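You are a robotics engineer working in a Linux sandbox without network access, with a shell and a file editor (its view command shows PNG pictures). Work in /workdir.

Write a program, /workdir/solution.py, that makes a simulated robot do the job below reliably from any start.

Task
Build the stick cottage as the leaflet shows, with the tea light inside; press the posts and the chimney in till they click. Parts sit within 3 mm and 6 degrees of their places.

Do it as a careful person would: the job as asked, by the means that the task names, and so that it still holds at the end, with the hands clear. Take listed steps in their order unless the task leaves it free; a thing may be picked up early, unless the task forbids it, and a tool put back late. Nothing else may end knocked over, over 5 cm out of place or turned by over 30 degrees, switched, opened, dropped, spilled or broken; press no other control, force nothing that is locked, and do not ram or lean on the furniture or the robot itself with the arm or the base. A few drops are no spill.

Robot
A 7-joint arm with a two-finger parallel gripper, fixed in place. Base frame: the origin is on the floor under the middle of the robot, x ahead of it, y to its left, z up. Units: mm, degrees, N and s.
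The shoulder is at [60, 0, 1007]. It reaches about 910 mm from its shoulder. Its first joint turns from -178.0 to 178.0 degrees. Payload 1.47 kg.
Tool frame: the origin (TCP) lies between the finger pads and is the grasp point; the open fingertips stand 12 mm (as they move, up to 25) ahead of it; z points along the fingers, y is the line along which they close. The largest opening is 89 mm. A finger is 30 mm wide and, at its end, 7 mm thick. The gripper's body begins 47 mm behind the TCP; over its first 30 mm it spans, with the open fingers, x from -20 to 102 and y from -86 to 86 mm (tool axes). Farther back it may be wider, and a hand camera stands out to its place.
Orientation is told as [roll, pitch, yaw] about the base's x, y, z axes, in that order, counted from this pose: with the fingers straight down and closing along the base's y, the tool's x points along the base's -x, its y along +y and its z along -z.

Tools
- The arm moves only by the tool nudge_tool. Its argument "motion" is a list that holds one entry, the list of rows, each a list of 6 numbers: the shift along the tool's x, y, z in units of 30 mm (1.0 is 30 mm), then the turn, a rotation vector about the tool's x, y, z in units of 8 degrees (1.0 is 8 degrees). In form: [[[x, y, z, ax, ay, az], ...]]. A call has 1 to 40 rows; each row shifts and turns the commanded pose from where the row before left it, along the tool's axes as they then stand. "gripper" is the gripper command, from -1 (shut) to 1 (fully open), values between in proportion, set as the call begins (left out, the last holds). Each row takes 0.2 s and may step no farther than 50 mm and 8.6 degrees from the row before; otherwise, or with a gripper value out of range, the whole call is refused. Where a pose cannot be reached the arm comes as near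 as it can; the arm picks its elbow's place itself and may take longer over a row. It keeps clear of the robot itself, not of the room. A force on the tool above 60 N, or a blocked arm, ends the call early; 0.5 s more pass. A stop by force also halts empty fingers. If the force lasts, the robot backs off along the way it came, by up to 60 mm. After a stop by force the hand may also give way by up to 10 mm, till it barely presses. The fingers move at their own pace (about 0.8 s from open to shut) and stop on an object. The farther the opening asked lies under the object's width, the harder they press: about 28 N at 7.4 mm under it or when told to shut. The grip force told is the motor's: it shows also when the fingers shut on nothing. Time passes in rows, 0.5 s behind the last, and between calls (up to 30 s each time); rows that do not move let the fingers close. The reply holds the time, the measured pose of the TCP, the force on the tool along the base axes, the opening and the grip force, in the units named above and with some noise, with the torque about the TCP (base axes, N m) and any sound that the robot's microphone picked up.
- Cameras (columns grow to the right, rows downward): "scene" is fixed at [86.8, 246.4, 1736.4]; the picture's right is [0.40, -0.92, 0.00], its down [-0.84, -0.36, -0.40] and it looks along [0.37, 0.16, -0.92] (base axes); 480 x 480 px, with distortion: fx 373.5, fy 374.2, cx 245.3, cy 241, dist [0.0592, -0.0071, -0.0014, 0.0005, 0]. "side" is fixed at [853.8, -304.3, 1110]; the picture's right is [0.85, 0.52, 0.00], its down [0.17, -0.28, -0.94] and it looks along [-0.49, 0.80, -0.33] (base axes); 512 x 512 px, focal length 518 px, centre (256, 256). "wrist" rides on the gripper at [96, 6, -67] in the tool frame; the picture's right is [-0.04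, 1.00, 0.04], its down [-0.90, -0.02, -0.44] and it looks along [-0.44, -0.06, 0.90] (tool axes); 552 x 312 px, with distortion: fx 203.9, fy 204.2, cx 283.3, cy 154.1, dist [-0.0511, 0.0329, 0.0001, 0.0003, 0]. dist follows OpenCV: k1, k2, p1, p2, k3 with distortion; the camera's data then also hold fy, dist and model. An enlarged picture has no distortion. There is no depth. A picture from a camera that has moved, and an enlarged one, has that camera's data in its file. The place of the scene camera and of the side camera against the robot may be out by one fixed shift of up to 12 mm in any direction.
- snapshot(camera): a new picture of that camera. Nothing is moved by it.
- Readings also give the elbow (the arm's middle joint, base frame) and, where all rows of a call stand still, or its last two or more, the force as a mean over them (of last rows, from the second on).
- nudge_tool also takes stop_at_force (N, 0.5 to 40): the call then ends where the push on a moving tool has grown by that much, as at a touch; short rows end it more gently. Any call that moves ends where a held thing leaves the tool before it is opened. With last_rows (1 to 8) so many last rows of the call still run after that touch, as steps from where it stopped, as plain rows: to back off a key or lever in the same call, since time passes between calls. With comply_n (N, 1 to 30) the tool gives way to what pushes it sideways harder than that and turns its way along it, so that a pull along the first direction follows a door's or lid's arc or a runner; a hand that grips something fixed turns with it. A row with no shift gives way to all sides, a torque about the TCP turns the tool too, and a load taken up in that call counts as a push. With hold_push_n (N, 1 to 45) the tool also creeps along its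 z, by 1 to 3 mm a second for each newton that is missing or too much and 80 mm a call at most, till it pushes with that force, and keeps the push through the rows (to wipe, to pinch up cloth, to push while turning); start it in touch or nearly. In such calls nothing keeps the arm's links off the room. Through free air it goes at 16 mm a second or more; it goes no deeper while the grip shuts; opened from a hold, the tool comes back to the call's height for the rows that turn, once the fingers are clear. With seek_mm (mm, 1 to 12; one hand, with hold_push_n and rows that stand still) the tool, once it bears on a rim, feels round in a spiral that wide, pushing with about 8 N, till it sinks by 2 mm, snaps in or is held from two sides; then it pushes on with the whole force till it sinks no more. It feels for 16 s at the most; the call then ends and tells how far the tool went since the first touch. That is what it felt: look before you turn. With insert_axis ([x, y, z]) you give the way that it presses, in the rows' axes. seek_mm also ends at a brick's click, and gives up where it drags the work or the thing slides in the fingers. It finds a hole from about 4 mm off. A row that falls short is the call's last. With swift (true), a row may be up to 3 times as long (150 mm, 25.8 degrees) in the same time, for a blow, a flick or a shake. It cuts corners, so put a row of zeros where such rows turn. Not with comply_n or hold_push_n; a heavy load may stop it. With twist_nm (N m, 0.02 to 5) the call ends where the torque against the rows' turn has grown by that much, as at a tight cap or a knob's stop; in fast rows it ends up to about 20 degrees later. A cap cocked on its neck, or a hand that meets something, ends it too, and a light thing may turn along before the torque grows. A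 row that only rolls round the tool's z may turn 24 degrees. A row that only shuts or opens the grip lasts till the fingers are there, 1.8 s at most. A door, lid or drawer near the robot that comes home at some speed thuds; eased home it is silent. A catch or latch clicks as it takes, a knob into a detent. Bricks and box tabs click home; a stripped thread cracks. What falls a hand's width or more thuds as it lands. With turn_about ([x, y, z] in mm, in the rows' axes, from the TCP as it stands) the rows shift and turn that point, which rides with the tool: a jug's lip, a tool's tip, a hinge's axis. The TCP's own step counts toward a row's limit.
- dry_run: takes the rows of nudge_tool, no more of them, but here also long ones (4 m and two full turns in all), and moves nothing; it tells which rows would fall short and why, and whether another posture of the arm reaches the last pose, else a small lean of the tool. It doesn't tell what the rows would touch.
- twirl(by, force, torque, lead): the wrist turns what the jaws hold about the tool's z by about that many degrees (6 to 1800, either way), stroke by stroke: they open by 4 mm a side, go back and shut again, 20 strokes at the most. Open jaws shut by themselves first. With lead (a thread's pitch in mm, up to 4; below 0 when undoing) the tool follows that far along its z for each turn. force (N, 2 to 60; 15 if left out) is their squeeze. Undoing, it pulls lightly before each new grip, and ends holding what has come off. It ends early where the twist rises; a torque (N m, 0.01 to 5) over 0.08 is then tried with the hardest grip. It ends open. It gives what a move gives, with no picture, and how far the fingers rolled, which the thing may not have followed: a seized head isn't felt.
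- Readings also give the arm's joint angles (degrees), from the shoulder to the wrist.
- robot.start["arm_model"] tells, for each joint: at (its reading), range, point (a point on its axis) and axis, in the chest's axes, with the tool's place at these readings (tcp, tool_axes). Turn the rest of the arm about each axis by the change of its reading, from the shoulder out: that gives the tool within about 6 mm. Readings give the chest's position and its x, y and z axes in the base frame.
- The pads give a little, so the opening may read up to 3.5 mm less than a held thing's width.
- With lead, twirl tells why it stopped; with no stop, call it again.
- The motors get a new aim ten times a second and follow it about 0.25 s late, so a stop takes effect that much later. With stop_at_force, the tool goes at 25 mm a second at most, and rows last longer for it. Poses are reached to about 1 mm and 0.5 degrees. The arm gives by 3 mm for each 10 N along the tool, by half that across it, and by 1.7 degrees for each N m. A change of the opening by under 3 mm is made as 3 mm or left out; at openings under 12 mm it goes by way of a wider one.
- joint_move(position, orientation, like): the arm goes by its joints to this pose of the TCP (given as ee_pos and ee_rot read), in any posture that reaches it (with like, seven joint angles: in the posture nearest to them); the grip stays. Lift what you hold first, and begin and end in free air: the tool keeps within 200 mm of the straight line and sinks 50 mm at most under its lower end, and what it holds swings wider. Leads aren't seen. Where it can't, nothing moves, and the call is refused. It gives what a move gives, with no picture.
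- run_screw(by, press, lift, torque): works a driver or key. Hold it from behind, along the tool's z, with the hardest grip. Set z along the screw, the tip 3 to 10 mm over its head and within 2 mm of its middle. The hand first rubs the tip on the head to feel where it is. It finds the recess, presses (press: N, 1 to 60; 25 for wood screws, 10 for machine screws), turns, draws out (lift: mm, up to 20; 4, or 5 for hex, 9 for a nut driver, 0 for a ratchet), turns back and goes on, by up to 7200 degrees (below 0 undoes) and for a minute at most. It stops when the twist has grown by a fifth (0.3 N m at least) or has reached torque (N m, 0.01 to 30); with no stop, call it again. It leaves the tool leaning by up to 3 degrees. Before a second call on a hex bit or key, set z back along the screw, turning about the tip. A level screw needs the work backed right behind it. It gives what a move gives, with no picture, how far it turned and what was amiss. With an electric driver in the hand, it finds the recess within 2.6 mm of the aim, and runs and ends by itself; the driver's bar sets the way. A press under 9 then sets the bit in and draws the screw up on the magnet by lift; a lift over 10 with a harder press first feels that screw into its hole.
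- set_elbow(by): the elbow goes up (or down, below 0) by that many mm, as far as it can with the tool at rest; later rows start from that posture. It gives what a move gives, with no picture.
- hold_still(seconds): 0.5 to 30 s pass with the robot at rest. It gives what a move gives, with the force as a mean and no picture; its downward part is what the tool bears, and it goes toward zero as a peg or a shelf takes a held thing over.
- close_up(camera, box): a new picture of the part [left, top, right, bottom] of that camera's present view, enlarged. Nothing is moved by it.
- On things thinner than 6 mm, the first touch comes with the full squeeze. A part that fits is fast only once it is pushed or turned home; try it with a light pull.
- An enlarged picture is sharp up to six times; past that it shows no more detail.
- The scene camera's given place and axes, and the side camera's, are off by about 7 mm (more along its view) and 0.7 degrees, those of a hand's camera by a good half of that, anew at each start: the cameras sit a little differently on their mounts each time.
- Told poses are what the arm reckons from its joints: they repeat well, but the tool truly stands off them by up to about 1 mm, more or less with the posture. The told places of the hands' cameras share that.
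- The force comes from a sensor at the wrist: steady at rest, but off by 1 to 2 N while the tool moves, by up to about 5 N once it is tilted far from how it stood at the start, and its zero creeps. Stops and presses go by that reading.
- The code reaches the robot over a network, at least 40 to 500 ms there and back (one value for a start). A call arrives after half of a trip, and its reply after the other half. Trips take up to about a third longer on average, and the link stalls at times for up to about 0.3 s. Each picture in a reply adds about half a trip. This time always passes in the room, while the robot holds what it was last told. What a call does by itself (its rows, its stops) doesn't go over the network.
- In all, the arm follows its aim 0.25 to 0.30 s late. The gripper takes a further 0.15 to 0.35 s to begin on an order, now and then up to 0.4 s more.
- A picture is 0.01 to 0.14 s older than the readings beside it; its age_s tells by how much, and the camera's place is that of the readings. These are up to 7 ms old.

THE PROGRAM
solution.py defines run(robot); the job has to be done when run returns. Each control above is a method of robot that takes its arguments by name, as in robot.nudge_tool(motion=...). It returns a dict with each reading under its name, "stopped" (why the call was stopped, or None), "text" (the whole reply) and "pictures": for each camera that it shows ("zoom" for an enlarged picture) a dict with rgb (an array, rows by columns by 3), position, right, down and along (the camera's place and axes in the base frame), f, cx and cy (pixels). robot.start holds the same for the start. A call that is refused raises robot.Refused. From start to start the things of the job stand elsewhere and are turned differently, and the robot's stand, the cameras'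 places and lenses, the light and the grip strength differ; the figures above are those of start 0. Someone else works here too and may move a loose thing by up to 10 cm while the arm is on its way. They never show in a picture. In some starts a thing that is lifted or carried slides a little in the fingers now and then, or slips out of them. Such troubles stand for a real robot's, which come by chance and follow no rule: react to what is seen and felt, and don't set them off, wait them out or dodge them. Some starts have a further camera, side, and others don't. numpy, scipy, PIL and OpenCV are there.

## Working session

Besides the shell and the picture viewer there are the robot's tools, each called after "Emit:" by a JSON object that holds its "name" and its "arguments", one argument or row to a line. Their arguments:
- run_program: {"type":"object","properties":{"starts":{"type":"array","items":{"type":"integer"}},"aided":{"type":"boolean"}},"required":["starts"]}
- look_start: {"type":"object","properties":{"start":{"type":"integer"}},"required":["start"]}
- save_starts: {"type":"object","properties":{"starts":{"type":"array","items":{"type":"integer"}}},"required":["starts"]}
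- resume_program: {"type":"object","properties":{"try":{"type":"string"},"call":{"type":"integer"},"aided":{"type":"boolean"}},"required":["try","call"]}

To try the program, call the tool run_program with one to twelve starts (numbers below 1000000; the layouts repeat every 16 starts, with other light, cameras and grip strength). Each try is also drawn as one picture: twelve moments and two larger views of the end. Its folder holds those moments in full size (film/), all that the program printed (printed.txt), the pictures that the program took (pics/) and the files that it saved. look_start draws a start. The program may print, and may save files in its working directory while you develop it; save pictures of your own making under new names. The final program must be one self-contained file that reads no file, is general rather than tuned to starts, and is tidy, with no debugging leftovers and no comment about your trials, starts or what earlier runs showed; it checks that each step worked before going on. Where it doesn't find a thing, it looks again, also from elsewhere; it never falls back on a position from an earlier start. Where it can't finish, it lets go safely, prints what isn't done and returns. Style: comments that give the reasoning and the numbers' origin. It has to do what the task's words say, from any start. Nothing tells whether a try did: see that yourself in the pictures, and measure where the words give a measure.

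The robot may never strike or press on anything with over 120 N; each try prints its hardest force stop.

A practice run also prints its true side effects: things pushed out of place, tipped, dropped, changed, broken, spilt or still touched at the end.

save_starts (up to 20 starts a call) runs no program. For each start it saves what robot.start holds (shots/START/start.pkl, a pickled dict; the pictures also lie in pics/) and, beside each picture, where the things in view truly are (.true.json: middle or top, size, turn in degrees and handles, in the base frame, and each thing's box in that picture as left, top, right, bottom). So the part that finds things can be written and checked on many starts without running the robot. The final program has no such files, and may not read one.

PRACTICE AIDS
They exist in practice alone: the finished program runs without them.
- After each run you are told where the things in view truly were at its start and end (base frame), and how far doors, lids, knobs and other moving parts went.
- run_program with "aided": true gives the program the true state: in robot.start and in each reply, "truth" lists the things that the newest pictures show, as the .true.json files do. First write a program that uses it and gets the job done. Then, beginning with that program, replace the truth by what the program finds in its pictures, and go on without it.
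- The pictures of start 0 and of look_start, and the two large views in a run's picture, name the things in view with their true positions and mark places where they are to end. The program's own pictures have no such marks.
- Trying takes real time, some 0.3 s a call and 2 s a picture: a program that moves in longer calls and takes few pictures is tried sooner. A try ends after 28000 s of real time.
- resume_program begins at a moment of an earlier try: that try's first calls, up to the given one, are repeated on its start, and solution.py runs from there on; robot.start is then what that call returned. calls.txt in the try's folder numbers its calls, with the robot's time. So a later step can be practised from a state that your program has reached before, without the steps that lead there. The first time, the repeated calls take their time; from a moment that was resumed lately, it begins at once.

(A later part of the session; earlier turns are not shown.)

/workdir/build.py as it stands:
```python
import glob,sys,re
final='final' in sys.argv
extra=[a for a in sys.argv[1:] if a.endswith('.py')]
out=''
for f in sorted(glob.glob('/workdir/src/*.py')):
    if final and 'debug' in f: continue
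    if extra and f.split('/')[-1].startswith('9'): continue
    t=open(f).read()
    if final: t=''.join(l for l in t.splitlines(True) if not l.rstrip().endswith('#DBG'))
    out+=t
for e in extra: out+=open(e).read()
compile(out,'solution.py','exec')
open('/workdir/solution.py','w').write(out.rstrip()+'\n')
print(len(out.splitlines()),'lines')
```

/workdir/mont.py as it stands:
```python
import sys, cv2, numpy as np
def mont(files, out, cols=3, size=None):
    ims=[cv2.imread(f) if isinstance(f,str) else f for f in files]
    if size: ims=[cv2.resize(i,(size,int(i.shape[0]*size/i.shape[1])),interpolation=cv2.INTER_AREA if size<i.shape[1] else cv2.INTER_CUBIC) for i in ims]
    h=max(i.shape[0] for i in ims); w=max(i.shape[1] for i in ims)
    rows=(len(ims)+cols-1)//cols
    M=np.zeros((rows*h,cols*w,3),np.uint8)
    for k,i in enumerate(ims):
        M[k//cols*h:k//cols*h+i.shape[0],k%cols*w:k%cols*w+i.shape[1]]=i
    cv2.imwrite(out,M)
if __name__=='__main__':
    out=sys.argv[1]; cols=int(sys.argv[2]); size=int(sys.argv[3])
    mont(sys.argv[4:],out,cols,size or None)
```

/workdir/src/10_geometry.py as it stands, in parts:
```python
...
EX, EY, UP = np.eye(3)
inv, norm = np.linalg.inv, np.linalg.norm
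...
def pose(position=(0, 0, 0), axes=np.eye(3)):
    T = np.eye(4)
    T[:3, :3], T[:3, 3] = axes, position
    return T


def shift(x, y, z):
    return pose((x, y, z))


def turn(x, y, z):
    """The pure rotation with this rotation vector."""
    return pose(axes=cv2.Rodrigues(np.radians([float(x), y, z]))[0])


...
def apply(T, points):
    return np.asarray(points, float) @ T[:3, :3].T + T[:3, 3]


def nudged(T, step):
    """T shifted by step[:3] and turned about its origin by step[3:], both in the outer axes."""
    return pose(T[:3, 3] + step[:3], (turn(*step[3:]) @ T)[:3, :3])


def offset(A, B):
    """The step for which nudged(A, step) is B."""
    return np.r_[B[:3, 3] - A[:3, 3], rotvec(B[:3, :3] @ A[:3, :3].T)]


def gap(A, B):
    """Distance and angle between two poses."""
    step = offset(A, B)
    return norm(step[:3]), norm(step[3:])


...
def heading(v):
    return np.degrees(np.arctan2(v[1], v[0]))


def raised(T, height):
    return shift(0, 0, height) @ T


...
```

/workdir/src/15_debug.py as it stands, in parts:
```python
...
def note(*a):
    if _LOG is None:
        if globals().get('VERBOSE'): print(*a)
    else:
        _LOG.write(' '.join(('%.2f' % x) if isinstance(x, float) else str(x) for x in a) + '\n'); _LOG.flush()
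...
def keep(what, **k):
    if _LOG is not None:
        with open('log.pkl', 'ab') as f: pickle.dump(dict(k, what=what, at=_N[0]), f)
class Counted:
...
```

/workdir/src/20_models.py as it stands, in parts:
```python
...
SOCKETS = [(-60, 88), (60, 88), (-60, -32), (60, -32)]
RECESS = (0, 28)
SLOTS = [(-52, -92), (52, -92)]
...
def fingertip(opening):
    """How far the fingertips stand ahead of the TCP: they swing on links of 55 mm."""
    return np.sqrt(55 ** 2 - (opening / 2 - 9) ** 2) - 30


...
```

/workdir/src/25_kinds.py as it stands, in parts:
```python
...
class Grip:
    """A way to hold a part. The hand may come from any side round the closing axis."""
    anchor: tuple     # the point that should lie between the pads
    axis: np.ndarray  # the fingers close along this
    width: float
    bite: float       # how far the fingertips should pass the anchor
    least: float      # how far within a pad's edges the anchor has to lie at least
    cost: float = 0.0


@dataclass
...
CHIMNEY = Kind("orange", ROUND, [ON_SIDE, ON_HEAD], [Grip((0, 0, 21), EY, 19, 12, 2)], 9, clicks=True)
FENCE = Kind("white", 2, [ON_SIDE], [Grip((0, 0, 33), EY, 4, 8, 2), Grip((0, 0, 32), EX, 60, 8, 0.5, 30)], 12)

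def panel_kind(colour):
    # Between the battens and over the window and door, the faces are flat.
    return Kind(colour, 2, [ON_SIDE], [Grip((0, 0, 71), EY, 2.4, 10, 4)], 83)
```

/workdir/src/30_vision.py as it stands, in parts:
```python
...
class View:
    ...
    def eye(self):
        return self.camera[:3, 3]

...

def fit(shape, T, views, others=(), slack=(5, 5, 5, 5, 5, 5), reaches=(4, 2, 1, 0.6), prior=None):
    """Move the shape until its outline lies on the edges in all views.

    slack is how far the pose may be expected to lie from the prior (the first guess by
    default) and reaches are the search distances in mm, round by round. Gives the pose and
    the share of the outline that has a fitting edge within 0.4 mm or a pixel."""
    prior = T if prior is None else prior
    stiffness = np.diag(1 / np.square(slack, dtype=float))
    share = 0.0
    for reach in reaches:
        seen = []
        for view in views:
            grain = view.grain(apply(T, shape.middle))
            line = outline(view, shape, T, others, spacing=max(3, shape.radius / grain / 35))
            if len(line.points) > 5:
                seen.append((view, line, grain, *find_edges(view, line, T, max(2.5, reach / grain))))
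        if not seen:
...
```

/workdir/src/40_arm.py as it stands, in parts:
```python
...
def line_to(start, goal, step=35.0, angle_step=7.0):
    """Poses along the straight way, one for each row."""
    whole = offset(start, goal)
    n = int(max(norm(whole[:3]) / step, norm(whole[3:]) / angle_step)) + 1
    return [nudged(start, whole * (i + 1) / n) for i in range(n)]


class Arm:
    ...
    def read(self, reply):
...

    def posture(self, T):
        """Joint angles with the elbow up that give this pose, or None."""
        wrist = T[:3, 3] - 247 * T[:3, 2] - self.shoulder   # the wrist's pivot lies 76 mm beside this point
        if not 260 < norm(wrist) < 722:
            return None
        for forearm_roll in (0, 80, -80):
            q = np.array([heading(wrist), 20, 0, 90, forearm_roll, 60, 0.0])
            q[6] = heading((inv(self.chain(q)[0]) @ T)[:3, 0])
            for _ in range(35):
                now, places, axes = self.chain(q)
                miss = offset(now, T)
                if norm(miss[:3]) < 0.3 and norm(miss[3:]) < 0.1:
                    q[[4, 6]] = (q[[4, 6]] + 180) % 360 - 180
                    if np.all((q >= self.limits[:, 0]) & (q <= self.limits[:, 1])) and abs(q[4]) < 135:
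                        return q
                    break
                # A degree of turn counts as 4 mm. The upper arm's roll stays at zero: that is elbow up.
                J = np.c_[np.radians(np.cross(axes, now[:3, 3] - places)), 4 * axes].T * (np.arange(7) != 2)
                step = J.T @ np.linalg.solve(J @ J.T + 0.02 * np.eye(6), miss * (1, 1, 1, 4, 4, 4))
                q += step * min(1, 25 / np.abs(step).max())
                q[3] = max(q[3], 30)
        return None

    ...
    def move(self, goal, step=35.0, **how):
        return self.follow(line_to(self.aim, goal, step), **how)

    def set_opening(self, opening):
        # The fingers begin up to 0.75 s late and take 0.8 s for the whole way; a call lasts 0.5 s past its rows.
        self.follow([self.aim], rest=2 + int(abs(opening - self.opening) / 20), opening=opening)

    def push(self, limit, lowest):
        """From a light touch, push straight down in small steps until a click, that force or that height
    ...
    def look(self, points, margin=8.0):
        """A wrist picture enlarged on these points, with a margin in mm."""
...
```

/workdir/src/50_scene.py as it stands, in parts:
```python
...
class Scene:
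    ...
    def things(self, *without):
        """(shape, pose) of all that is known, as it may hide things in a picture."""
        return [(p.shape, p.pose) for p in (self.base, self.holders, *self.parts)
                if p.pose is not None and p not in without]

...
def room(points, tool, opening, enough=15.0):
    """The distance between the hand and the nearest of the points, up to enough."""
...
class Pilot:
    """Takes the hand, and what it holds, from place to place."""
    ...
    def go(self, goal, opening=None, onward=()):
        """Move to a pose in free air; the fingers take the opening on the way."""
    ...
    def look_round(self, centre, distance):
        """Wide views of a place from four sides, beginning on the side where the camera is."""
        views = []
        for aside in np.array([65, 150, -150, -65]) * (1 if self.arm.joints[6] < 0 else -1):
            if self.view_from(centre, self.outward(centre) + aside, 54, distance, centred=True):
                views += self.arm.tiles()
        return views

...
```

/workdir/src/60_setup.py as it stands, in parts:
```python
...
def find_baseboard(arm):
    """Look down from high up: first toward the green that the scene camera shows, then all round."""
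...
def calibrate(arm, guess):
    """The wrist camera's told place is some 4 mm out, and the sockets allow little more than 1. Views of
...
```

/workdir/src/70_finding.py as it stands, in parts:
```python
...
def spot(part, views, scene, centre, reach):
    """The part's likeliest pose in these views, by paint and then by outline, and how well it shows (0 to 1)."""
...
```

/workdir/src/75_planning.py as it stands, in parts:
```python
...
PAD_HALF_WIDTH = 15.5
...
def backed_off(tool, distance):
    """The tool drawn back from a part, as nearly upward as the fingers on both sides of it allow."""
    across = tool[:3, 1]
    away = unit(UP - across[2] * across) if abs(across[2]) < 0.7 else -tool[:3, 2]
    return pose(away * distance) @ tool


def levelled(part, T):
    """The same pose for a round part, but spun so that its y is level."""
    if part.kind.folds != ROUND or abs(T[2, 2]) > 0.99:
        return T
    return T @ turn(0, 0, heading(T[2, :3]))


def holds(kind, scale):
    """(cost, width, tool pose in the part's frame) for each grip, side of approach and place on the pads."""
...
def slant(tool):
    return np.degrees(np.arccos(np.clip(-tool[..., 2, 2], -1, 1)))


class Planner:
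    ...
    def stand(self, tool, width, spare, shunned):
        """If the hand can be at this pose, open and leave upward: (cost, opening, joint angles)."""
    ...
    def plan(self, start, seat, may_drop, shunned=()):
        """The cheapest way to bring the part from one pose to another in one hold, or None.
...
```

```bash
cd /workdir && cat src/70_finding.py src/75_planning.py; cat dev/lib.py dev/plans.py dev/e4.py
```

```text
# ----------------------------------------------------------------------------
# Finding loose parts, however they lie, in views from several sides.
# ----------------------------------------------------------------------------


def paint_cue(view, colour, known, level):
    """Two layers: where the paint shows and no known thing accounts for it, and where the view is free and near."""
    like = view.mask(colour).copy()
    if colour in ("wood", "white"):
        # The table and the floor have these colours too, but over wide and even areas.
        value, grain = view.rgb.max(2), 1.2 * (view.eye[2] - level) / view.f
        window = np.ones((int(6 / grain) * 2 + 1,) * 2, np.uint8)
        contrast = 1 - cv2.erode(value, window) / (cv2.dilate(value, window) + 1)
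        like *= ramp(contrast, 0.18, 0.35) if colour == "wood" else ramp(contrast, 0.05, 0.12)
    taken = view.silhouette([apply(T, corners) for shape, T in known
                             for paint, corners in zip(shape.colours, shape.solids) if paint == colour])
    like[taken] *= 0.35
    free = ~view.silhouette([apply(T, corners) for shape, T in view.hand for corners in shape.solids])
    free[[0, -1]] = free[:, [0, -1]] = False
    pixels = np.dstack(np.meshgrid(*[(np.arange(16) + 0.5) / 16 * n for n in view.size])).reshape(-1, 2)
    near = ramp(norm(view.on_level(pixels, level) - view.eye, axis=1), 640, 440).reshape(16, 16)
    free = free * cv2.resize(near, tuple(view.size))
    return np.float32(np.dstack([like * free, free]))


def coverage(views, cues, points):
    """For each row of points, the share that shows in the paint. Fewer than two views don't count in full."""
    sums, middles = np.zeros((len(points), 2)), points.mean(1)
    for view, cue in zip(views, cues):
        rows = view.holds(view.project(middles), -0.25 * view.f)
        if rows.any():
            sums[rows] += sample(cue, view.project(points[rows])).mean(1)
    return sums[:, 0] / np.maximum(sums[:, 1] + 0.3, 2.3)


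@lru_cache(maxsize=None)
def painted_points(shape, colour, count=60):
    """Points spread evenly over those faces of the shape that have the paint, drawn in a little."""
    points = Shape([(colour, c) for c, paint in zip(shape.solids, shape.colours) if paint == colour]).skin
    points = points[shape.depth(points) > -0.1]
    chosen, distance = [], norm(points - points.mean(0), axis=1)
    for _ in range(count):
        chosen.append(points[distance.argmax()])
        distance = np.minimum(distance, norm(points - chosen[-1], axis=1))
    return 0.9 * np.array(chosen) + 0.1 * points.mean(0)


def likely_poses(part, views, scene, centre, reach):
    """Poses within reach of the centre at which all views show the part's paint, each with that share.
    For every way of lying, random ones are tried, and the best are shaken, less and less, into place."""
    kind, random = part.kind, np.random.default_rng(0)
    cues = [paint_cue(view, kind.colour, scene.things(part), scene.levels[1]) for view in views]
    model = painted_points(part.shape, kind.colour) - part.shape.middle
    hull = part.shape.hull - part.shape.middle

    x, y = (a.ravel() for a in np.meshgrid(*[np.arange(-reach, reach, 6.0)] * 2))
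    ground = (centre + np.c_[x, y, 0 * x])[np.hypot(x, y) < reach]
    ground = ground[scene.in_work_area(ground)]
    ground[:, 2] = scene.floor(ground)
    seeds = np.vstack([ground + h * UP for h in np.arange(3, 20 + 1.2 * part.shape.radius, 9)])
    likeness = coverage(views, cues, seeds[:, None])
    if not np.any(likeness > 0.2):
        return []

    def merit(R, at):
        lowest = at[:, 2] + (R[:, 2] @ hull.T).min(1)
        sunk, afloat = scene.levels[0] - 1 - lowest, lowest - scene.floor(at) - 3
        return (coverage(views, cues, at[:, None] + model @ R.transpose(0, 2, 1)) * scene.in_work_area(at, 15)
                - 0.03 * np.maximum(sunk, 0) - 0.003 * np.maximum(afloat, 0))

    def best_apart(R, at, score, count, apart):
        """The best tries that differ in place or in how the part's bulk lies."""
        bulk = (R @ np.cov(model.T) @ R.transpose(0, 2, 1)).reshape(-1, 9) / model.std()
        marks, left, chosen = np.c_[at, bulk / 2, R[:, :, 2] * 10], score.copy(), []
        for _ in range(count):
            chosen.append(left.argmax())
            left[norm(marks - marks[chosen[-1]], axis=1) < apart] = -9
        return R[chosen], at[chosen], score[chosen]

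    found, count = [], 2500
    for rest in [np.eye(4), *kind.rests, None]:   # None: leaning any way
        if rest is None:
            R = Rotation.from_quat(random.normal(size=(count, 4))).as_matrix()
        else:
            R = Rotation.from_rotvec(np.outer(random.uniform(0, 2 * np.pi, count), UP)).as_matrix() @ rest[:3, :3]
        at = seeds[random.choice(len(seeds), count, p=likeness ** 6 / np.sum(likeness ** 6))]
        at = at - np.einsum("nij,nj->ni", R, model[random.integers(len(model), size=count)])
        at[:, 2] = scene.floor(at) - (R[:, 2] @ hull.T).min(1)
        R, at, score = best_apart(R, at, merit(R, at), 12, 10)
        for size in np.geomspace(5, 0.8, 12):
            jolts = random.normal(size=(12, 24, 6)) * size * random.random((12, 24, 1))
            jolts[:, 0] = 0
            jolts[..., 2:5] *= rest is None
            turns = Rotation.from_rotvec(jolts[..., 3:].reshape(-1, 3) * 1.5 / part.shape.radius).as_matrix()
            R, at = turns @ R.repeat(24, axis=0), (at[:, None] + jolts[..., :3]).reshape(-1, 3)
            score = merit(R, at)
            best = np.arange(12) * 24 + score.reshape(-1, 24).argmax(1)
            R, at, score = R[best], at[best], score[best]
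        for axes, middle, painted in zip(*best_apart(R, at, score, 3, 14)):
            T = pose(middle, axes) @ pose(-part.shape.middle)
            if not any(np.allclose(T, other) for other, _ in found):
                found.append((T, painted))
    enough = max(0.15, 0.7 * max(painted for _, painted in found))
    return [(T, painted) for T, painted in found if painted > enough]


def unrest(part, T):
    """By how many degrees the part leans out of the nearest way in which it can lie on a level top."""
    return min(angle(T[2, :3], (rest @ spin)[2, :3]) for rest in [np.eye(4), *part.kind.rests] for spin in part.kind.spins)


def spot(part, views, scene, centre, reach):
    """The part's likeliest pose in these views, by paint and then by outline, and how well it shows (0 to 1)."""
    about_middle = pose(part.shape.middle)

    def tried(T, painted):
        middle = apply(T, part.shape.middle)
        near = sorted((v for v in views if v.holds(v.project(middle), -20)), key=lambda v: v.grain(middle))[:7]
        T, share = fit(part.shape, T, near, scene.things(part), (4, 4, 4, 8, 8, 15), (4, 3, 2, 1))
        note('   cand', part.name, apply(inv(scene.kit), middle).round(), round(angle(T[:3, 2], UP)), painted, share)  #DBG
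        return T, painted, np.sqrt(painted * share) - 0.05 * ramp(unrest(part, T), 10, 40)

    found = []
    for T, painted in likely_poses(part, views, scene, centre, reach):
        found.append(tried(T, painted))
        if found[-1][2] > 0.68:   # wrong poses stay under 0.6
            break
    if not found:
        return None, 0.0
    # The paint hardly tells which end is which, or how a post is turned about its length.
    for turns in ([ON_HEAD], [turn(0, 0, 30), turn(0, 0, 60)] if part.kind is POST else []):
        T, painted, _ = max(found, key=lambda f: f[2])
        found += [tried(T @ about_middle @ Q @ inv(about_middle), painted) for Q in turns]
    T, _, quality = max(found, key=lambda f: f[2])
    return T, quality


# ----------------------------------------------------------------------------
# Choosing how to take a part so that the same hold can put it where it belongs.
# ----------------------------------------------------------------------------

PAD_HALF_WIDTH = 15.5
LEAST_ROOM = 2.0    # between the hand and other things
FLOOR_ROOM = 1.2    # between the fingertips and what a part lies on


@dataclass
class Plan:
    pick: np.ndarray     # the tool's pose for taking the part
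    approach: float      # the opening with which the hand comes
    width: float         # of the part between the pads
    seat: np.ndarray     # the pose that the part is brought to
    short: float         # how far over that pose the hand has to let go
    release: float       # the opening with which it leaves
    cost: float


def backed_off(tool, distance):
    """The tool drawn back from a part, as nearly upward as the fingers on both sides of it allow."""
    across = tool[:3, 1]
    away = unit(UP - across[2] * across) if abs(across[2]) < 0.7 else -tool[:3, 2]
    return pose(away * distance) @ tool


def levelled(part, T):
    """The same pose for a round part, but spun so that its y is level."""
    if part.kind.folds != ROUND or abs(T[2, 2]) > 0.99:
        return T
    return T @ turn(0, 0, heading(T[2, :3]))


def holds(kind, scale):
    """(cost, width, tool pose in the part's frame) for each grip, side of approach and place on the pads."""
    for grip, swing in itertools.product(kind.grips, range(-165, 181, 15)):
        ahead = turn(*grip.axis * swing)[:3, :3] @ -UP
        centred = pose(np.array(grip.anchor) * scale, np.c_[np.cross(grip.axis, ahead), grip.axis, ahead])
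        width = grip.width * scale
        for bite, inset, side in itertools.product({grip.bite, 8, 5, 3, grip.least}, (PAD_HALF_WIDTH, 11, 8, 5, 3), (1, -1)):
            if grip.least <= bite <= grip.bite and inset >= grip.least and (side == 1 or inset < PAD_HALF_WIDTH):
                cost = grip.cost + 30 * (1 / max(bite, 2) - 1 / grip.bite) + 30 * (1 / inset - 1 / PAD_HALF_WIDTH)
                yield cost, width, centred @ shift(side * (PAD_HALF_WIDTH - inset), 0, bite - fingertip(width))


def slant(tool):
    return np.degrees(np.arccos(np.clip(-tool[..., 2, 2], -1, 1)))


class Planner:
    def __init__(self, arm, scene, part):
        self.arm, self.scene, self.part = arm, scene, part
        self.points = scene.obstacles(part)
        self.holds = list(holds(part.kind, scene.scale))
        self.spins = np.array(part.kind.spins)

    def stand(self, tool, width, spare, shunned):
        """If the hand can be at this pose, open and leave upward: (cost, opening, joint angles)."""
        if any(distance < 40 and turned < 12 for distance, turned in (gap(tool, T) for T in shunned)):
            return None
        if self.scene.floor_room(tool, width) < FLOOR_ROOM:
            return None
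        near = self.points[norm(self.points - tool[:3, 3], axis=1) < 380]
        options = []
        for play in (spare, 0.7 * spare, 3):   # on each side of the part
            opening = min(width + 2 * play, FULL_OPENING)
            if self.scene.floor_room(tool, opening) >= FLOOR_ROOM and room(near, tool, opening, 3) >= LEAST_ROOM:
                free = min(room(near, backed_off(tool, d), opening, 8) for d in (0, 10, 20, 35, 55, 80))
                if free >= LEAST_ROOM:
                    options.append((40 * (1 / free - 1 / 8) + 40 * (1 / play - 1 / spare), opening))
                if free >= 8:
                    break
        if not options or (q := self.arm.posture(tool)) is None or self.arm.posture(raised(tool, 100)) is None:
            return None
        cost, opening = min(options)
        return cost + 0.2 * max(0, abs(q[6]) - 135) + 0.3 * max(0, 55 - q[3]), opening, q

    def plan(self, start, seat, may_drop, shunned=()):
        """The cheapest way to bring the part from one pose to another in one hold, or None.
        An upright hand, a full bite and room all round are cheap."""
        starts, seats = levelled(self.part, start) @ self.spins, levelled(self.part, seat) @ self.spins
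        options = []
        for cost, width, hold in self.holds:
            picks, places = starts @ hold, seats @ hold
            picks = picks[(slant(picks) < 70) & (np.abs(picks[:, 2, 1]) < 0.55)]
            fitting = (slant(places) < 70) & (np.abs(places[:, 2, 1]) < 0.2)
            if len(picks) and fitting.any():
                cost += slant(places[fitting]).min() ** 2 / 150
                options.append((cost + slant(picks).min() ** 2 / 150, cost, width, hold, picks, seats[fitting]))
        best = None
        for least, cost, width, hold, picks, goals in sorted(options, key=lambda option: option[0]):
            if best is not None and least > best.cost - 2:
                break
            if room(self.part.shape.skin, hold, width + 6, 2) < 1:   # the part itself is in the hand's way
                continue
            takes = [(T, *stand) for T in picks if (stand := self.stand(T, width, 9, shunned))]
            puts = []
            for goal in goals if takes else ():
                for short in (s for s in (0, 1.5, 3, 6, 12, 24, 48) if s <= may_drop):
                    if stand := self.stand(raised(goal @ hold, short), width, 5, shunned):
                        puts.append((goal, short, *stand))
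                        break
            for (T, take_cost, approach, q), (goal, short, put_cost, release, p) in itertools.product(takes, puts):
                total = cost + slant(T) ** 2 / 150 + take_cost + put_cost + 3 * np.sqrt(short) + np.abs(q - p).max() / 60
                if best is None or total < best.cost:
                    best = Plan(T, approach, width, goal @ hold @ inv(T) @ start, short, release, total)
        return best


import glob,pickle,sys,os,time
sys.path.insert(0,'/workdir')
from mont import mont
for _f in sorted(glob.glob('/workdir/src/[1-8]*.py')): exec(compile(open(_f).read(),_f,'exec'))
np.set_printoptions(suppress=True,linewidth=200,precision=2)
def draw(view,things,others=(),k=2,im=None,all_edges=False,col=(255,0,0)):
    if im is None: im=cv2.resize(np.clip(view.rgb,0,255).astype(np.uint8)[...,::-1],None,fx=k,fy=k,interpolation=cv2.INTER_CUBIC)
    for i,(sh,T) in enumerate(things):
        o=outline(view,sh,T,list(others)+things[:i]+things[i+1:],spacing=3)
        for p in view.project(apply(T,o.points)):
            q=(p+.5)*k-.5; cv2.circle(im,(int(round(q[0])),int(round(q[1]))),1 if k>1 else 0,col,-1)
    return im
def records(d):
    out=[]
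    with open(d+'/log.pkl','rb') as f:
        while True:
            try: out.append(pickle.load(f))
            except EOFError: break
    return out
def view_of(r,C=None,B=None):
    p=dict(r['pic']); p['rgb']=cv2.imdecode(p['rgb'],1)
    v=View(p,r['C'] if C is None else C,r.get('B',1.0) if B is None else B,[(finger_shape(round(r['w'])),r['tool'])]); v.raw=p['rgb']; v.tool=r['tool']; v.truth=r.get('truth'); v.w=r['w']
    return v
def rundir(n,s): return '/workdir/runs/%03d_start%d'%(n,s)
def pics(d): return [r for r in records(d) if r['what']=='pic']
def scene_of(d):
    r=[r for r in records(d) if r['what']=='scene'][0]; return Scene(r['base'],r['scale'])
def truths(P):
    out={}
    for p in P:
        for t in p.get('truth') or []:
            k=[k for k in out if k[0]==t['name'] and norm(np.subtract(k[1],t['centre']))<4]
            if not k: out[(t['name'],tuple(t['centre']))]=t
    return list(out.values())
TN={'roof':'stick roof','plain wall':'plain wall panel','window panel':'window panel','door panel':'door panel','chimney':'chimney','tea light':'battery tea light','post':'grooved post','fence':'picket fence'}
def versus(part,T,TT):
    c=apply(T,part.shape.middle); t=min([t for t in TT if t['name']==TN[part.name]],key=lambda t:norm(c-t['centre']))
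    per=360/part.kind.folds
    return c-t['centre'],(heading(T[:3,0])-t['yaw']+per/2)%per-per/2,angle(T[:3,2],UP),t['tilt']
def set_truth(sc,TT):
    used=[]
    for part in sc.parts:
        t=[t for t in TT if t['name']==TN[part.name] and t not in used][0]; used.append(t); part.pose=pose(t['centre'])@turn(0,0,t['yaw'])@pose(-part.shape.middle)
class Fake:
    class Refused(Exception): pass
    def __init__(s,d):
        r=[r for r in records(d) if r['what']=='scene'][0]; s.start=dict(r['start'],pictures={'wrist':r['lens']})
import sys; sys.path.insert(0,'/workdir/dev')
from lib import *
def seats(sc):
    s=sc.scale; B=lambda x,y,z=0,yaw=0: sc.base.pose@shift(x*s,y*s,z*s)@turn(0,0,yaw)
    return [('post',B(*a)) for a in SOCKETS]+[('tea light',B(0,28,-12)),('plain wall',B(0,88,2)),('window panel',B(-60,28,2,90)),('window panel',B(60,28,2,90)),('door panel',B(0,-32,2)),('roof',B(0,28,85)),('chimney',B(0,28,156))]+[('fence',B(*a,-12)) for a in SLOTS]
for s in map(int,sys.argv[1:]):
    d=rundir(8,s); sc=scene_of(d); arm=Arm(Fake(d)); TT=truths(pics(d)); set_truth(sc,TT); out=[]
    for p in sc.parts:
        if p.name in('chimney','tea light'):
            t=[t for t in TT if t['name']==TN[p.name]][0]
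            if p.name=='chimney': p.pose=pose(t['centre'])@turn(0,0,t['yaw'])@turn(0,t['tilt'],0)@pose(-p.shape.middle)
    for name,seat in seats(sc):
        p=[p for p in sc.parts if p.name==name and not p.seated][0]; t0=time.time()
        pl=Planner(arm,sc,p).plan(p.pose,seat,p.kind.entry-6)
        out.append('%s '%name[:2]+('NONE' if pl is None else 'c%.0f %.0f/%.0f s%.0f'%(pl.cost,slant(pl.pick),slant(pl.seat@inv(p.pose)@pl.pick),pl.short))+(' %.0fs'%(time.time()-t0) if time.time()-t0>2 else ''))
        p.pose=seat; p.seated=True
    print(s,'|'.join(out),flush=True)
def run(robot):
    robot=Counted(robot)
    try:
        arm=Arm(robot)
        scene=calibrate(arm,find_baseboard(arm)); pilot=Pilot(arm,scene); s=scene.scale
        keep('scene',base=scene.base.pose,scale=s,start={k:v for k,v in robot.start.items() if k!='pictures'},lens=dict(arm.lens))
        for x,y in ((-300,-10),(0,-70),(320,-20)):
            pilot.look_round(apply(scene.kit,np.array([x,y,30])*s),330)
    except Exception: note(traceback.format_exc())
```

View /workdir/start0/pics/000_scene.png

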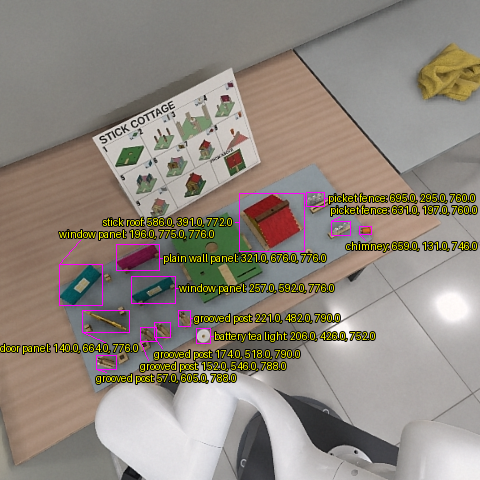

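```bash
cd /workdir && ls v | head -100; ls runs/009_start16 runs/009_start16/film; cat dev/det.py dev/show.py; cat runs/009_start16/log.txt | head -60
```

```text
a.png
b.png
c.png
scene0.png
scene1.png
show.png
runs/009_start16:
calls.txt
film
film.png
log.pkl
log.txt
pics
printed.txt
solution.py

runs/009_start16/film:
00_0s.png
01_13s.png
02_24s.png
03_35s.png
04_47s.png
05_59s.png
06_71s.png
07_85s.png
08_97s.png
09_110s.png
10_123s.png
11_131s.png
import sys; sys.path.insert(0,'/workdir/dev')
import lib
from lib import *
lib.VERBOSE='-v' in sys.argv
for s in [int(a) for a in sys.argv[1:] if a!='-v']:
    d=rundir(9,s); P=pics(d); sc=scene_of(d); V=[view_of(p) for p in P[11:]]; TT=truths(P)
    t0=time.time(); out=[]
    for part in sc.parts:
        T,q=spot(part,V,sc,sc.kit[:3,3],620)
        if T is None: out.append(part.name+' NONE'); continue
        part.pose=T; e,y,tl,tt=versus(part,T,TT)
        bad=norm(e)>4 or (abs(y)>8 and part.kind.folds<9 and part.name!='roof') or abs(tl-tt)>10
        out.append('%s %.2f %.1f%s'%(part.name[:4],q,norm(e),' BAD(y%.0f t%.0f/%d)'%(y,tl,tt) if bad else ''))
    print(s,'%.0fs'%(time.time()-t0),' | '.join(out),flush=True)
# usage: show.py rundir cols i j k ...
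import sys; sys.path.insert(0,'/workdir/dev')
from lib import *
d=glob.glob('/workdir/runs/'+sys.argv[1])[0]; P=pics(d)
idx=[]
for a in sys.argv[3:]:
    if '-' in a[1:]: x,y=a.split('-'); idx+=list(range(int(x),min(int(y)+1,len(P))))
    else: idx.append(int(a))
ims=[]
for i in idx:
    im=np.ascontiguousarray(view_of(P[i]).raw[...,::-1]); cv2.putText(im,str(i),(5,20),0,.7,(0,0,255),2); ims.append(im)
mont(ims,'/workdir/v/show.png',int(sys.argv[2]))
      .0 t0/0 [446.9, 282.4, 1026.2] [0.0, 0.0, 0.0] F [0. 0. 0.] w 88.80 q [35, 0, 0, 107, 0, 72, -143]  
      .2 t4/3 [303.2, 366.7, 1127.2] [-0.1, 20.2, -123.8] F [-0.1  0.1 -0.2] w 88.80 q [54, -23, 1, 119, 0, 62, 0]  
      pic 0
      .5 t8/6 [391.8, 453.3, 961.1] [0.0, 14.1, -126.4] F [-0.3 -0.1 -0.3] w 88.80 q [51, 8, 2, 112, 0, 45, 0]  
      pic 1
      .8 t13/9 [449.1, 484.0, 924.0] [-0.2, 0.0, 173.8] F [0.3 0.2 0.5] w 88.80 q [56, 31, -7, 80, 4, 67, 54]  
      pic 2
      .11 t17/12 [428.4, 455.6, 923.9] [-0.1, -0.1, 108.7] F [-0.  -0.2 -0.2] w 88.80 q [65, 25, -17, 92, 8, 64, 117]  
      pic 3
      .14 t20/14 [497.2, 403.2, 940.8] [-0.1, -13.3, 133.6] F [-0.1  0.   0.1] w 88.80 q [47, 26, -12, 86, 20, 70, 75]  
      pic 4
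      .17 t24/17 [369.4, 510.2, 928.5] [0.2, 17.4, 153.8] F [-0.3  0.   0.1] w 88.80 q [76, 27, -14, 89, -11, 64, 94]  
      pic 5
      .20 t29/20 [435.4, 513.0, 924.4] [0.1, 0.1, -126.4] F [ 0.2 -0.1  0.3] w 88.80 q [51, 35, 3, 75, -2, 69, 1]  
      pic 6
      .23 t34/23 [312.7, 536.5, 940.5] [-0.1, -13.4, -26.2] F [ 0.2 -0.1 -0. ] w 88.80 q [54, 27, 19, 86, -23, 71, -73]  
      pic 7
      .26 t37/26 [384.3, 485.5, 923.9] [-0.1, 0.0, -1.4] F [ 0.1  0.  -0.1] w 88.80 q [37, 25, 22, 92, -10, 64, -115]  
      pic 8
      .29 t41/28 [452.9, 447.4, 928.3] [0.0, 17.3, -46.2] F [-0.2  0.  -0.1] w 88.80 q [27, 27, 19, 90, 9, 64, -93]  
      pic 9
calibration [ 3.48  6.27  6.4   0.1  -0.12  0.19 -3.57 -3.58 -6.22  0.38  0.53 -0.19 -0.  ] scale 0.9536 mad 0.23
      pic 10
      .33 t47/33 [463.6, 549.4, 907.2] [0.0, 0.0, -126.2] F [ 0.2 -0.1  0.1] w 0.00 q [53, 48, 0, 55, 0, 75, 0]  
      .34 t49/34 [463.3, 548.9, 787.0] [0.0, 0.1, -126.2] F [ 0.   0.1 -0.3] w 0.00 q [54, 54, -1, 65, 1, 60, 0]  
      .35 t52/36 [463.3, 549.1, 777.6] [0.0, 0.0, -126.2] F [-0.1 -0.3  0.6] w 0.00 q [54, 55, -1, 65, 1, 59, 0] stopped in row 8: the force on the tool changed by as much as was asked; the commanded pose now lies on the row's line, as far along as the tool got 
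      .36 t54/38 [463.9, 549.1, 907.5] [0.0, 0.1, -126.2] F [ 0.3 -0.1  0.1] w 0.00 q [54, 48, 0, 55, 0, 75, 0]  
calibration [ 3.48  6.27  6.47  0.1  -0.12  0.19 -3.57 -3.55 -6.43  0.38  0.53 -0.19 -0.  ] scale 0.9541 mad 0.23
      .38 t58/41 [60.2, 678.0, 972.6] [16.3, -1.3, -72.1] F [ 0.1 -0.1 -0.1] w 88.80 q [90, 43, 9, 55, -23, 80, -7]  
      pic 11
      pic 12
      pic 13
      pic 14
      .44 t65/47 [110.7, 565.7, 978.9] [-0.1, -7.3, 49.6] F [-0.2  0.  -0. ] w 88.80 q [59, 16, 31, 98, -14, 62, -134]  
      pic 15
      pic 16
      pic 17
      pic 18
      .50 t71/51 [273.0, 489.5, 934.2] [28.3, 38.5, -2.4] F [-0.2 -0.2  0.6] w 88.80 q [27, 14, 24, 115, 49, 58, -145]  
      pic 19
      pic 20
      pic 21
      pic 22
      .56 t79/57 [293.1, 636.0, 972.3] [-16.3, -1.1, -128.5] F [ 0.  -0.1  0.2] w 88.80 q [63, 42, 1, 57, 15, 78, 10]  
      pic 23
      pic 24
      pic 25
      pic 26
      .62 t84/61 [467.2, 405.2, 979.0] [-0.1, -7.2, 169.2] F [-0.  -0.   0.1] w 88.80 q [56, 24, -17, 82, 13, 78, 47]  
      pic 27
      pic 28
      pic 29
      pic 30
      .68 t91/66 [357.7, 323.3, 978.8] [-0.1, -7.3, 83.9] F [-0.2 -0.1  0.2] w 88.80 q [62, -10, -16, 127, 1, 56, 141]  
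      pic 31
      pic 32
      pic 33
      pic 34
      .74 t97/71 [189.2, 389.7, 934.5] [-28.5, 38.5, 135.9] F [ 0.2 -0.6 -0.1] w 88.80 q [82, -4, 11, 136, -50, 66, 156]  
      pic 35
```

```bash
cd /workdir && python3 - <<'E'
import re
def sub(f,a,b,c=1):
    t=open(f).read(); assert a in t,(f,a); open(f,'w').write(t.replace(a,b,c))
sub('src/25_kinds.py','@dataclass\nclass Grip:','''# ----------------------------------------------------------------------------
# How each kind of part can lie, be held and go in.
# ----------------------------------------------------------------------------


@dataclass
class Grip:''')
sub('src/25_kinds.py','    cost: float = 0.0\n','    cost: float = 0.0\n    askew: int = 0    # a thin part turns to the pads as they close, from this many degrees off\n')
sub('src/25_kinds.py','Grip((0, 0, 71), EY, 2.4, 10, 4)','Grip((0, 0, 71), EY, 2.4, 10, 4, askew=24)')
sub('src/25_kinds.py','Grip((0, 0, 33), EY, 4, 8, 2)','Grip((0, 0, 33), EY, 4, 8, 2, askew=12)')
sub('src/30_vision.py','reaches=(4, 2, 1, 0.6), prior=None):','reaches=(4, 2, 1, 0.6), prior=None, axes=np.eye(3)):')
sub('src/30_vision.py','''    slack is how far the pose may be expected to lie from the prior (the first guess by
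    default) and reaches are the search distances in mm, round by round. Gives the pose and
    the share of the outline that has a fitting edge within 0.4 mm or a pixel."""''','''    slack is how far, along and about the given axes, the pose may be expected to lie from the prior
    (the first guess by default) and reaches are the search distances in mm, round by round. Gives
    the pose and the share of the outline that has a fitting edge within 0.4 mm or a pixel."""''')
sub('src/30_vision.py','    stiffness = np.diag(1 / np.square(slack, dtype=float))\n','    springs = np.kron(np.eye(2), axes) / slack\n    stiffness = springs @ springs.T\n')
sub('src/40_arm.py','''    def posture(self, T):
        """Joint angles with the elbow up that give this pose, or None."""
        wrist = T[:3, 3] - 247 * T[:3, 2] - self.shoulder   # the wrist's pivot lies 76 mm beside this point
        if not 260 < norm(wrist) < 722:
            return None
        for forearm_roll in (0, 80, -80):
            q = np.array([heading(wrist), 20, 0, 90, forearm_roll, 60, 0.0])''','''    def wrist(self, T):
        """From the shoulder to the point on the tool's axis that lies 76 mm beside the wrist's pivot."""
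        return T[..., :3, 3] - 247 * T[..., :3, 2] - self.shoulder

    def reaches(self, T):
        stretch = norm(self.wrist(T), axis=-1)
        return (260 < stretch) & (stretch < 722)

    def posture(self, T):
        """Joint angles with the elbow up that give this pose, or None."""
        for forearm_roll in (0, 80, -80) if self.reaches(T) else ():
            q = np.array([heading(self.wrist(T)), 20, 0, 90, forearm_roll, 60, 0.0])''')
t=open('src/75_planning.py').read()
a=t.index('@dataclass\nclass Plan'); b=t.index('def backed_off')
t=t[:a]+'''@dataclass
class Plan:
    taking: np.ndarray   # the tool's pose in the part's frame as the fingers close
    hold: np.ndarray     # the same once the part has turned to the pads
    approach: float      # the opening with which the hand comes
    width: float         # of the part between the pads
    spin: np.ndarray     # which of the part's like-looking turns goes to the goal
    short: float         # how far over the goal the hand has to let go
    release: float       # the opening with which it leaves
    cost: float


'''+t[b:]
a=t.index('def holds'); b=t.index('def slant')
t=t[:a]+'''def holds(kind, scale):
    """(cost, width, taking, hold) for each grip, side of approach and place on the pads."""
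    for grip, swing in itertools.product(kind.grips, range(-165, 181, 15)):
        ahead = turn(*grip.axis * swing)[:3, :3] @ -UP
        centred = pose(np.array(grip.anchor) * scale, np.c_[np.cross(grip.axis, ahead), grip.axis, ahead])
        width = grip.width * scale
        for bite, inset, side in itertools.product({grip.bite, 8, 5, 3, grip.least}, (PAD_HALF_WIDTH, 11, 8, 5, 3), (1, -1)):
            if grip.least <= bite <= grip.bite and inset >= grip.least and (side == 1 or inset < PAD_HALF_WIDTH):
                cost = grip.cost + 30 * (1 / max(bite, 2) - 1 / grip.bite) + 30 * (1 / inset - 1 / PAD_HALF_WIDTH)
                on_pads = shift(side * (PAD_HALF_WIDTH - inset), 0, bite - fingertip(width))
                for askew in range(-grip.askew, grip.askew + 1, 3) if bite == grip.bite else [0]:
                    yield cost + 1.5 * abs(askew), width, centred @ turn(askew, 0, 0) @ on_pads, centred @ on_pads


'''+t[b:]
a=t.index('    def plan(')
t=t[:a]+'''    def plan(self, start, goal, may_drop, shunned=()):
        """The cheapest way to bring the part from one pose to another in one hold, or None.
        An upright hand, a full bite and room all round are cheap."""
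        starts, goals = levelled(self.part, start) @ self.spins, levelled(self.part, goal) @ self.spins
        options = []
        for cost, width, taking, hold in self.holds:
            picks, places = starts @ taking, goals @ hold
            picks = picks[(slant(picks) < 80) & (np.abs(picks[:, 2, 1]) < 0.55) & self.arm.reaches(picks)]
            fitting = (slant(places) < 92) & (np.abs(places[:, 2, 1]) < 0.2) & self.arm.reaches(places)
            if len(picks) and fitting.any():
                cost += slant(places[fitting]).min() ** 2 / 150
                options.append((cost + slant(picks).min() ** 2 / 150, cost, width, taking, hold, picks, goals[fitting]))
        best = None
        for least, cost, width, taking, hold, picks, ends in sorted(options, key=lambda option: option[0]):
            if best is not None and least > best.cost - 2:
                break
            if room(self.part.shape.skin, hold, width + 6, 2) < 1:   # the part itself is in the hand's way
                continue
            takes = [(T, *stand) for T in picks if (stand := self.stand(T, width, 9, shunned))]
            puts = []
            for end in ends if takes else ():
                for short in (s for s in (0, 1.5, 3, 6, 12, 24, 48) if s <= may_drop):
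                    if stand := self.stand(raised(end @ hold, short), width, 5, shunned):
                        puts.append((end, short, *stand))
                        break
            for (T, take_cost, approach, q), (end, short, put_cost, release, p) in itertools.product(takes, puts):
                total = cost + slant(T) ** 2 / 150 + take_cost + put_cost + 3 * np.sqrt(short) + np.abs(q - p).max() / 60
                if best is None or total < best.cost:
                    spun = inv(start) @ T @ inv(taking)
                    best = Plan(spun @ taking, spun @ hold, approach, width, inv(goal) @ end @ inv(spun), short, release, total)
        return best


'''
open('src/75_planning.py','w').write(t)
sub('dev/plans.py',"'c%.0f %.0f/%.0f s%.0f'%(pl.cost,slant(pl.pick),slant(pl.seat@inv(p.pose)@pl.pick),pl.short)","'c%.0f %.0f/%.0f'%(pl.cost,slant(p.pose@pl.taking),slant(seat@pl.spin@pl.hold))+(' s%.0f'%pl.short if pl.short else '')+(' k%.0f'%gap(pl.taking,pl.hold)[1] if gap(pl.taking,pl.hold)[1]>1 else '')+(' END' if pl.width>50 else '')")
E
cat > dev/ed.py <<'E'
def sub(f,a,b,c=1):
    f='/workdir/'+f; t=open(f).read(); assert a in t,(f,a); open(f,'w').write(t.replace(a,b,c))
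def cut(f,a,b,new):
    f='/workdir/'+f; t=open(f).read(); i=t.index(a); j=len(t) if b is None else t.index(b,i+1); open(f,'w').write(t[:i]+new+t[j:])
E
export OMP_NUM_THREADS=1 OPENBLAS_NUM_THREADS=1; (python3 dev/plans.py 0 2 5 10 > /tmp/a.txt 2>&1 &  python3 dev/plans.py 9 11 6 1 > /tmp/b.txt 2>&1; wait); cat /tmp/a.txt /tmp/b.txt
```

```text
0 po c1 0/0|po c1 0/0|po c0 0/0|po c1 0/0|te c6 0/0 s3 3s|pl c8 15/15 k3|wi c36 21/0 k21|wi c1 0/0|do c1 0/0|ro c1 0/0|ch c41 45/45|fe c34 45/45 21s|fe c35 45/45 21s
2 po c1 0/0|po c1 0/0|po c0 0/0|po c1 0/0|te c6 0/0 s3|pl c0 0/0|wi c1 0/0|wi c1 0/0|do c1 0/0|ro c1 0/0|ch NONE|fe c34 45/45 21s|fe c34 30/30 s3 21s
5 po c1 0/0|po c1 0/0|po c0 0/0|po c1 0/0|te c6 0/0 s3|pl c4 15/15|wi c20 17/15 k9|wi c1 0/0|do c1 0/0|ro c1 0/0|ch NONE|fe c33 45/45 20s|fe c34 45/45 18s
10 po c1 0/0|po c1 0/0|po c1 0/0|po c1 0/0|te c6 0/0 s3 3s|pl c0 0/0|wi c1 0/0|wi c1 0/0|do c1 0/0|ro c0 0/0|ch c64 5/90 7s|fe c33 45/45 18s|fe c36 45/45 21s
9 po c2 0/0|po c1 0/0|po c1 0/0|po c1 0/0|te c6 0/0 s3 3s|pl c8 15/15 k3|wi c28 31/30 k6|wi c1 0/0|do c1 0/0|ro c1 0/0|ch c15 30/30|fe c32 30/30 19s|fe c34 45/45 21s
11 po c4 15/15|po c2 0/0|po c0 0/0|po c1 0/0|te c6 0/0 s3 4s|pl NONE 42s|wi c29 31/30 k9|wi c1 0/0|do c1 0/0|ro c0 0/0|ch NONE|fe c33 45/45 22s|fe c34 45/45 19s
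6 po c1 0/0|po c1 0/0|po c0 0/0|po c1 0/0|te c6 0/0 s3 2s|pl c9 15/15|wi c24 19/15 k12|wi c1 0/0|do c1 0/0|ro c1 0/0|ch c60 0/90|fe c33 45/45 20s|fe c34 45/45 20s
1 po c1 0/0|po c1 0/0|po c1 0/0|po c1 0/0|te c6 0/0 s3 3s|pl c0 0/0|wi c1 0/0|wi c1 0/0|do c1 0/0|ro c1 0/0|ch c38 25/60|fe c35 45/45 22s|fe c35 45/45 21s
```

```bash
cd /workdir && cat > dev/e5.py <<'E'
STEPS = [("post", (*at, 0), 0) for at in SOCKETS] + [("tea light", (*RECESS, -12), 0), ("plain wall", (0, 88, 2), 0),
         ("window panel", (-60, 28, 2), 90), ("window panel", (60, 28, 2), 90), ("door panel", (0, -32, 2), 0),
         ("roof", (0, 28, 85), 0), ("chimney", (0, 28, 156), 0)] + [("fence", (*at, -12), 0) for at in SLOTS]
def run(robot):
    robot=Counted(robot)
    try:
        arm=Arm(robot)
        scene=calibrate(arm,find_baseboard(arm)); pilot=Pilot(arm,scene); s=scene.scale
        keep('scene',base=scene.base.pose,scale=s,start={k:v for k,v in robot.start.items() if k!='pictures'},lens=dict(arm.lens))
        views=[]
        for x,y in ((-300,-10),(0,-70),(320,-20)):
            views+=pilot.look_round(apply(scene.kit,np.array([x,y,30])*s),330)
        for part in scene.parts:
            part.pose,q=spot(part,views,scene,scene.kit[:3,3],620); note('spotted',part.name,q,part.middle)
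        for name,at,yaw in STEPS:
            keep('state',n=robot.n,poses=[p.pose for p in scene.parts],seated=[p.seated for p in scene.parts])
            seat=scene.base.pose@pose(np.array(at)*s)@turn(0,0,yaw)
            part=min([p for p in scene.parts if p.name==name and not p.seated],key=lambda p:gap(p.pose,seat)[0])
            plan=Planner(arm,scene,part).plan(part.pose,seat,part.kind.entry-6)
            note('STEP',name,plan and plan.cost)
            if plan is None: continue
            others=scene.things(part)
            pick=part.pose@plan.taking; hover=backed_off(pick,55)
            pilot.go(hover,plan.approach,line_to(hover,pick))
            v1=arm.look(part.corners); T,sh=fit(part.shape,part.pose,[v1],others,(2,2,.7,1,1,4)); note('hover',offset(part.pose,T),sh)
            arm.move(backed_off(T@plan.taking,35),rest=0)
            if arm.move(T@plan.taking,step=5,touch=5): note('TOUCH on the way down')
            v2=arm.look(part.corners); T2,sh=fit(part.shape,T,[v1,v2],others,(2,2,.7,1,1,4),(2,1,.6),prior=part.pose); note('around',offset(T,T2),sh); part.pose=T2
            D=offset(np.eye(4),inv(T2@plan.taking)@arm.tool); note('D',D)
            H=inv(plan.hold@nudged(np.eye(4),D*(1,0,1,0,1,0)))
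            arm.set_opening(0)
            def inhand(H,label):
                v=arm.look(np.vstack([apply(arm.tool@H,part.shape.hull)]),12)
                T,sh=fit(part.shape,arm.tool@H,[v],others,(1,.5,1,1,1,1),(3,2,1,.6),axes=arm.tool[:3,:3]); note(label,offset(H,inv(arm.tool)@T),sh)
                return inv(arm.tool)@T,v
            inhand(H,'closed')
            pilot.held,pilot.in_hand=part,H
            arm.move(raised(arm.aim,30),step=6)
            inhand(H,'lifted')
            goal=seat@plan.spin; top=part.kind.entry*s+8
            T=goal@inv(H); pilot.go(raised(T,top+10),onward=line_to(raised(T,top+10),T))
            arm.move(raised(T,top),step=5)
            H2,v=inhand(H,'over')
            B,sh=fit(scene.base.shape,scene.base.pose,[v],scene.things(part,scene.base)+[(part.shape,arm.tool@H2)],(1,1,.1,.02,.02,.1),(2,1,.6)); note('base',offset(scene.base.pose,B),sh)
            T=B@inv(scene.base.pose)@goal@inv(H2)
            arm.move(raised(T,top-5),step=5)
            t=arm.move(raised(T,plan.short-2),step=2 if top<30 else 4,touch=3); note('touch',t,offset(T,arm.tool))
            for limit in (10,25,45)[:3 if part.kind.clicks else 1]:
                if t:
                    c=arm.clicks; t=arm.push(limit,T[2,3]+plan.short-3); note('push',limit,t,offset(T,arm.tool),arm.clicks)
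                    if arm.clicks>c: break
            inhand(H,'down')
            arm.set_opening(plan.release); pilot.held=None; part.pose=goal; part.seated=True
            v1=arm.look(part.corners)
            arm.move(backed_off(arm.aim,55),step=15)
            v2=arm.look(part.corners)
            T,sh=fit(part.shape,goal,[v1,v2],others,(1,1,4,3,3,3)); note('SEATED',offset(goal,T),sh)
    except Exception: note(traceback.format_exc())
E
python3 build.py dev/e5.py
```

```text
1396 lines
```

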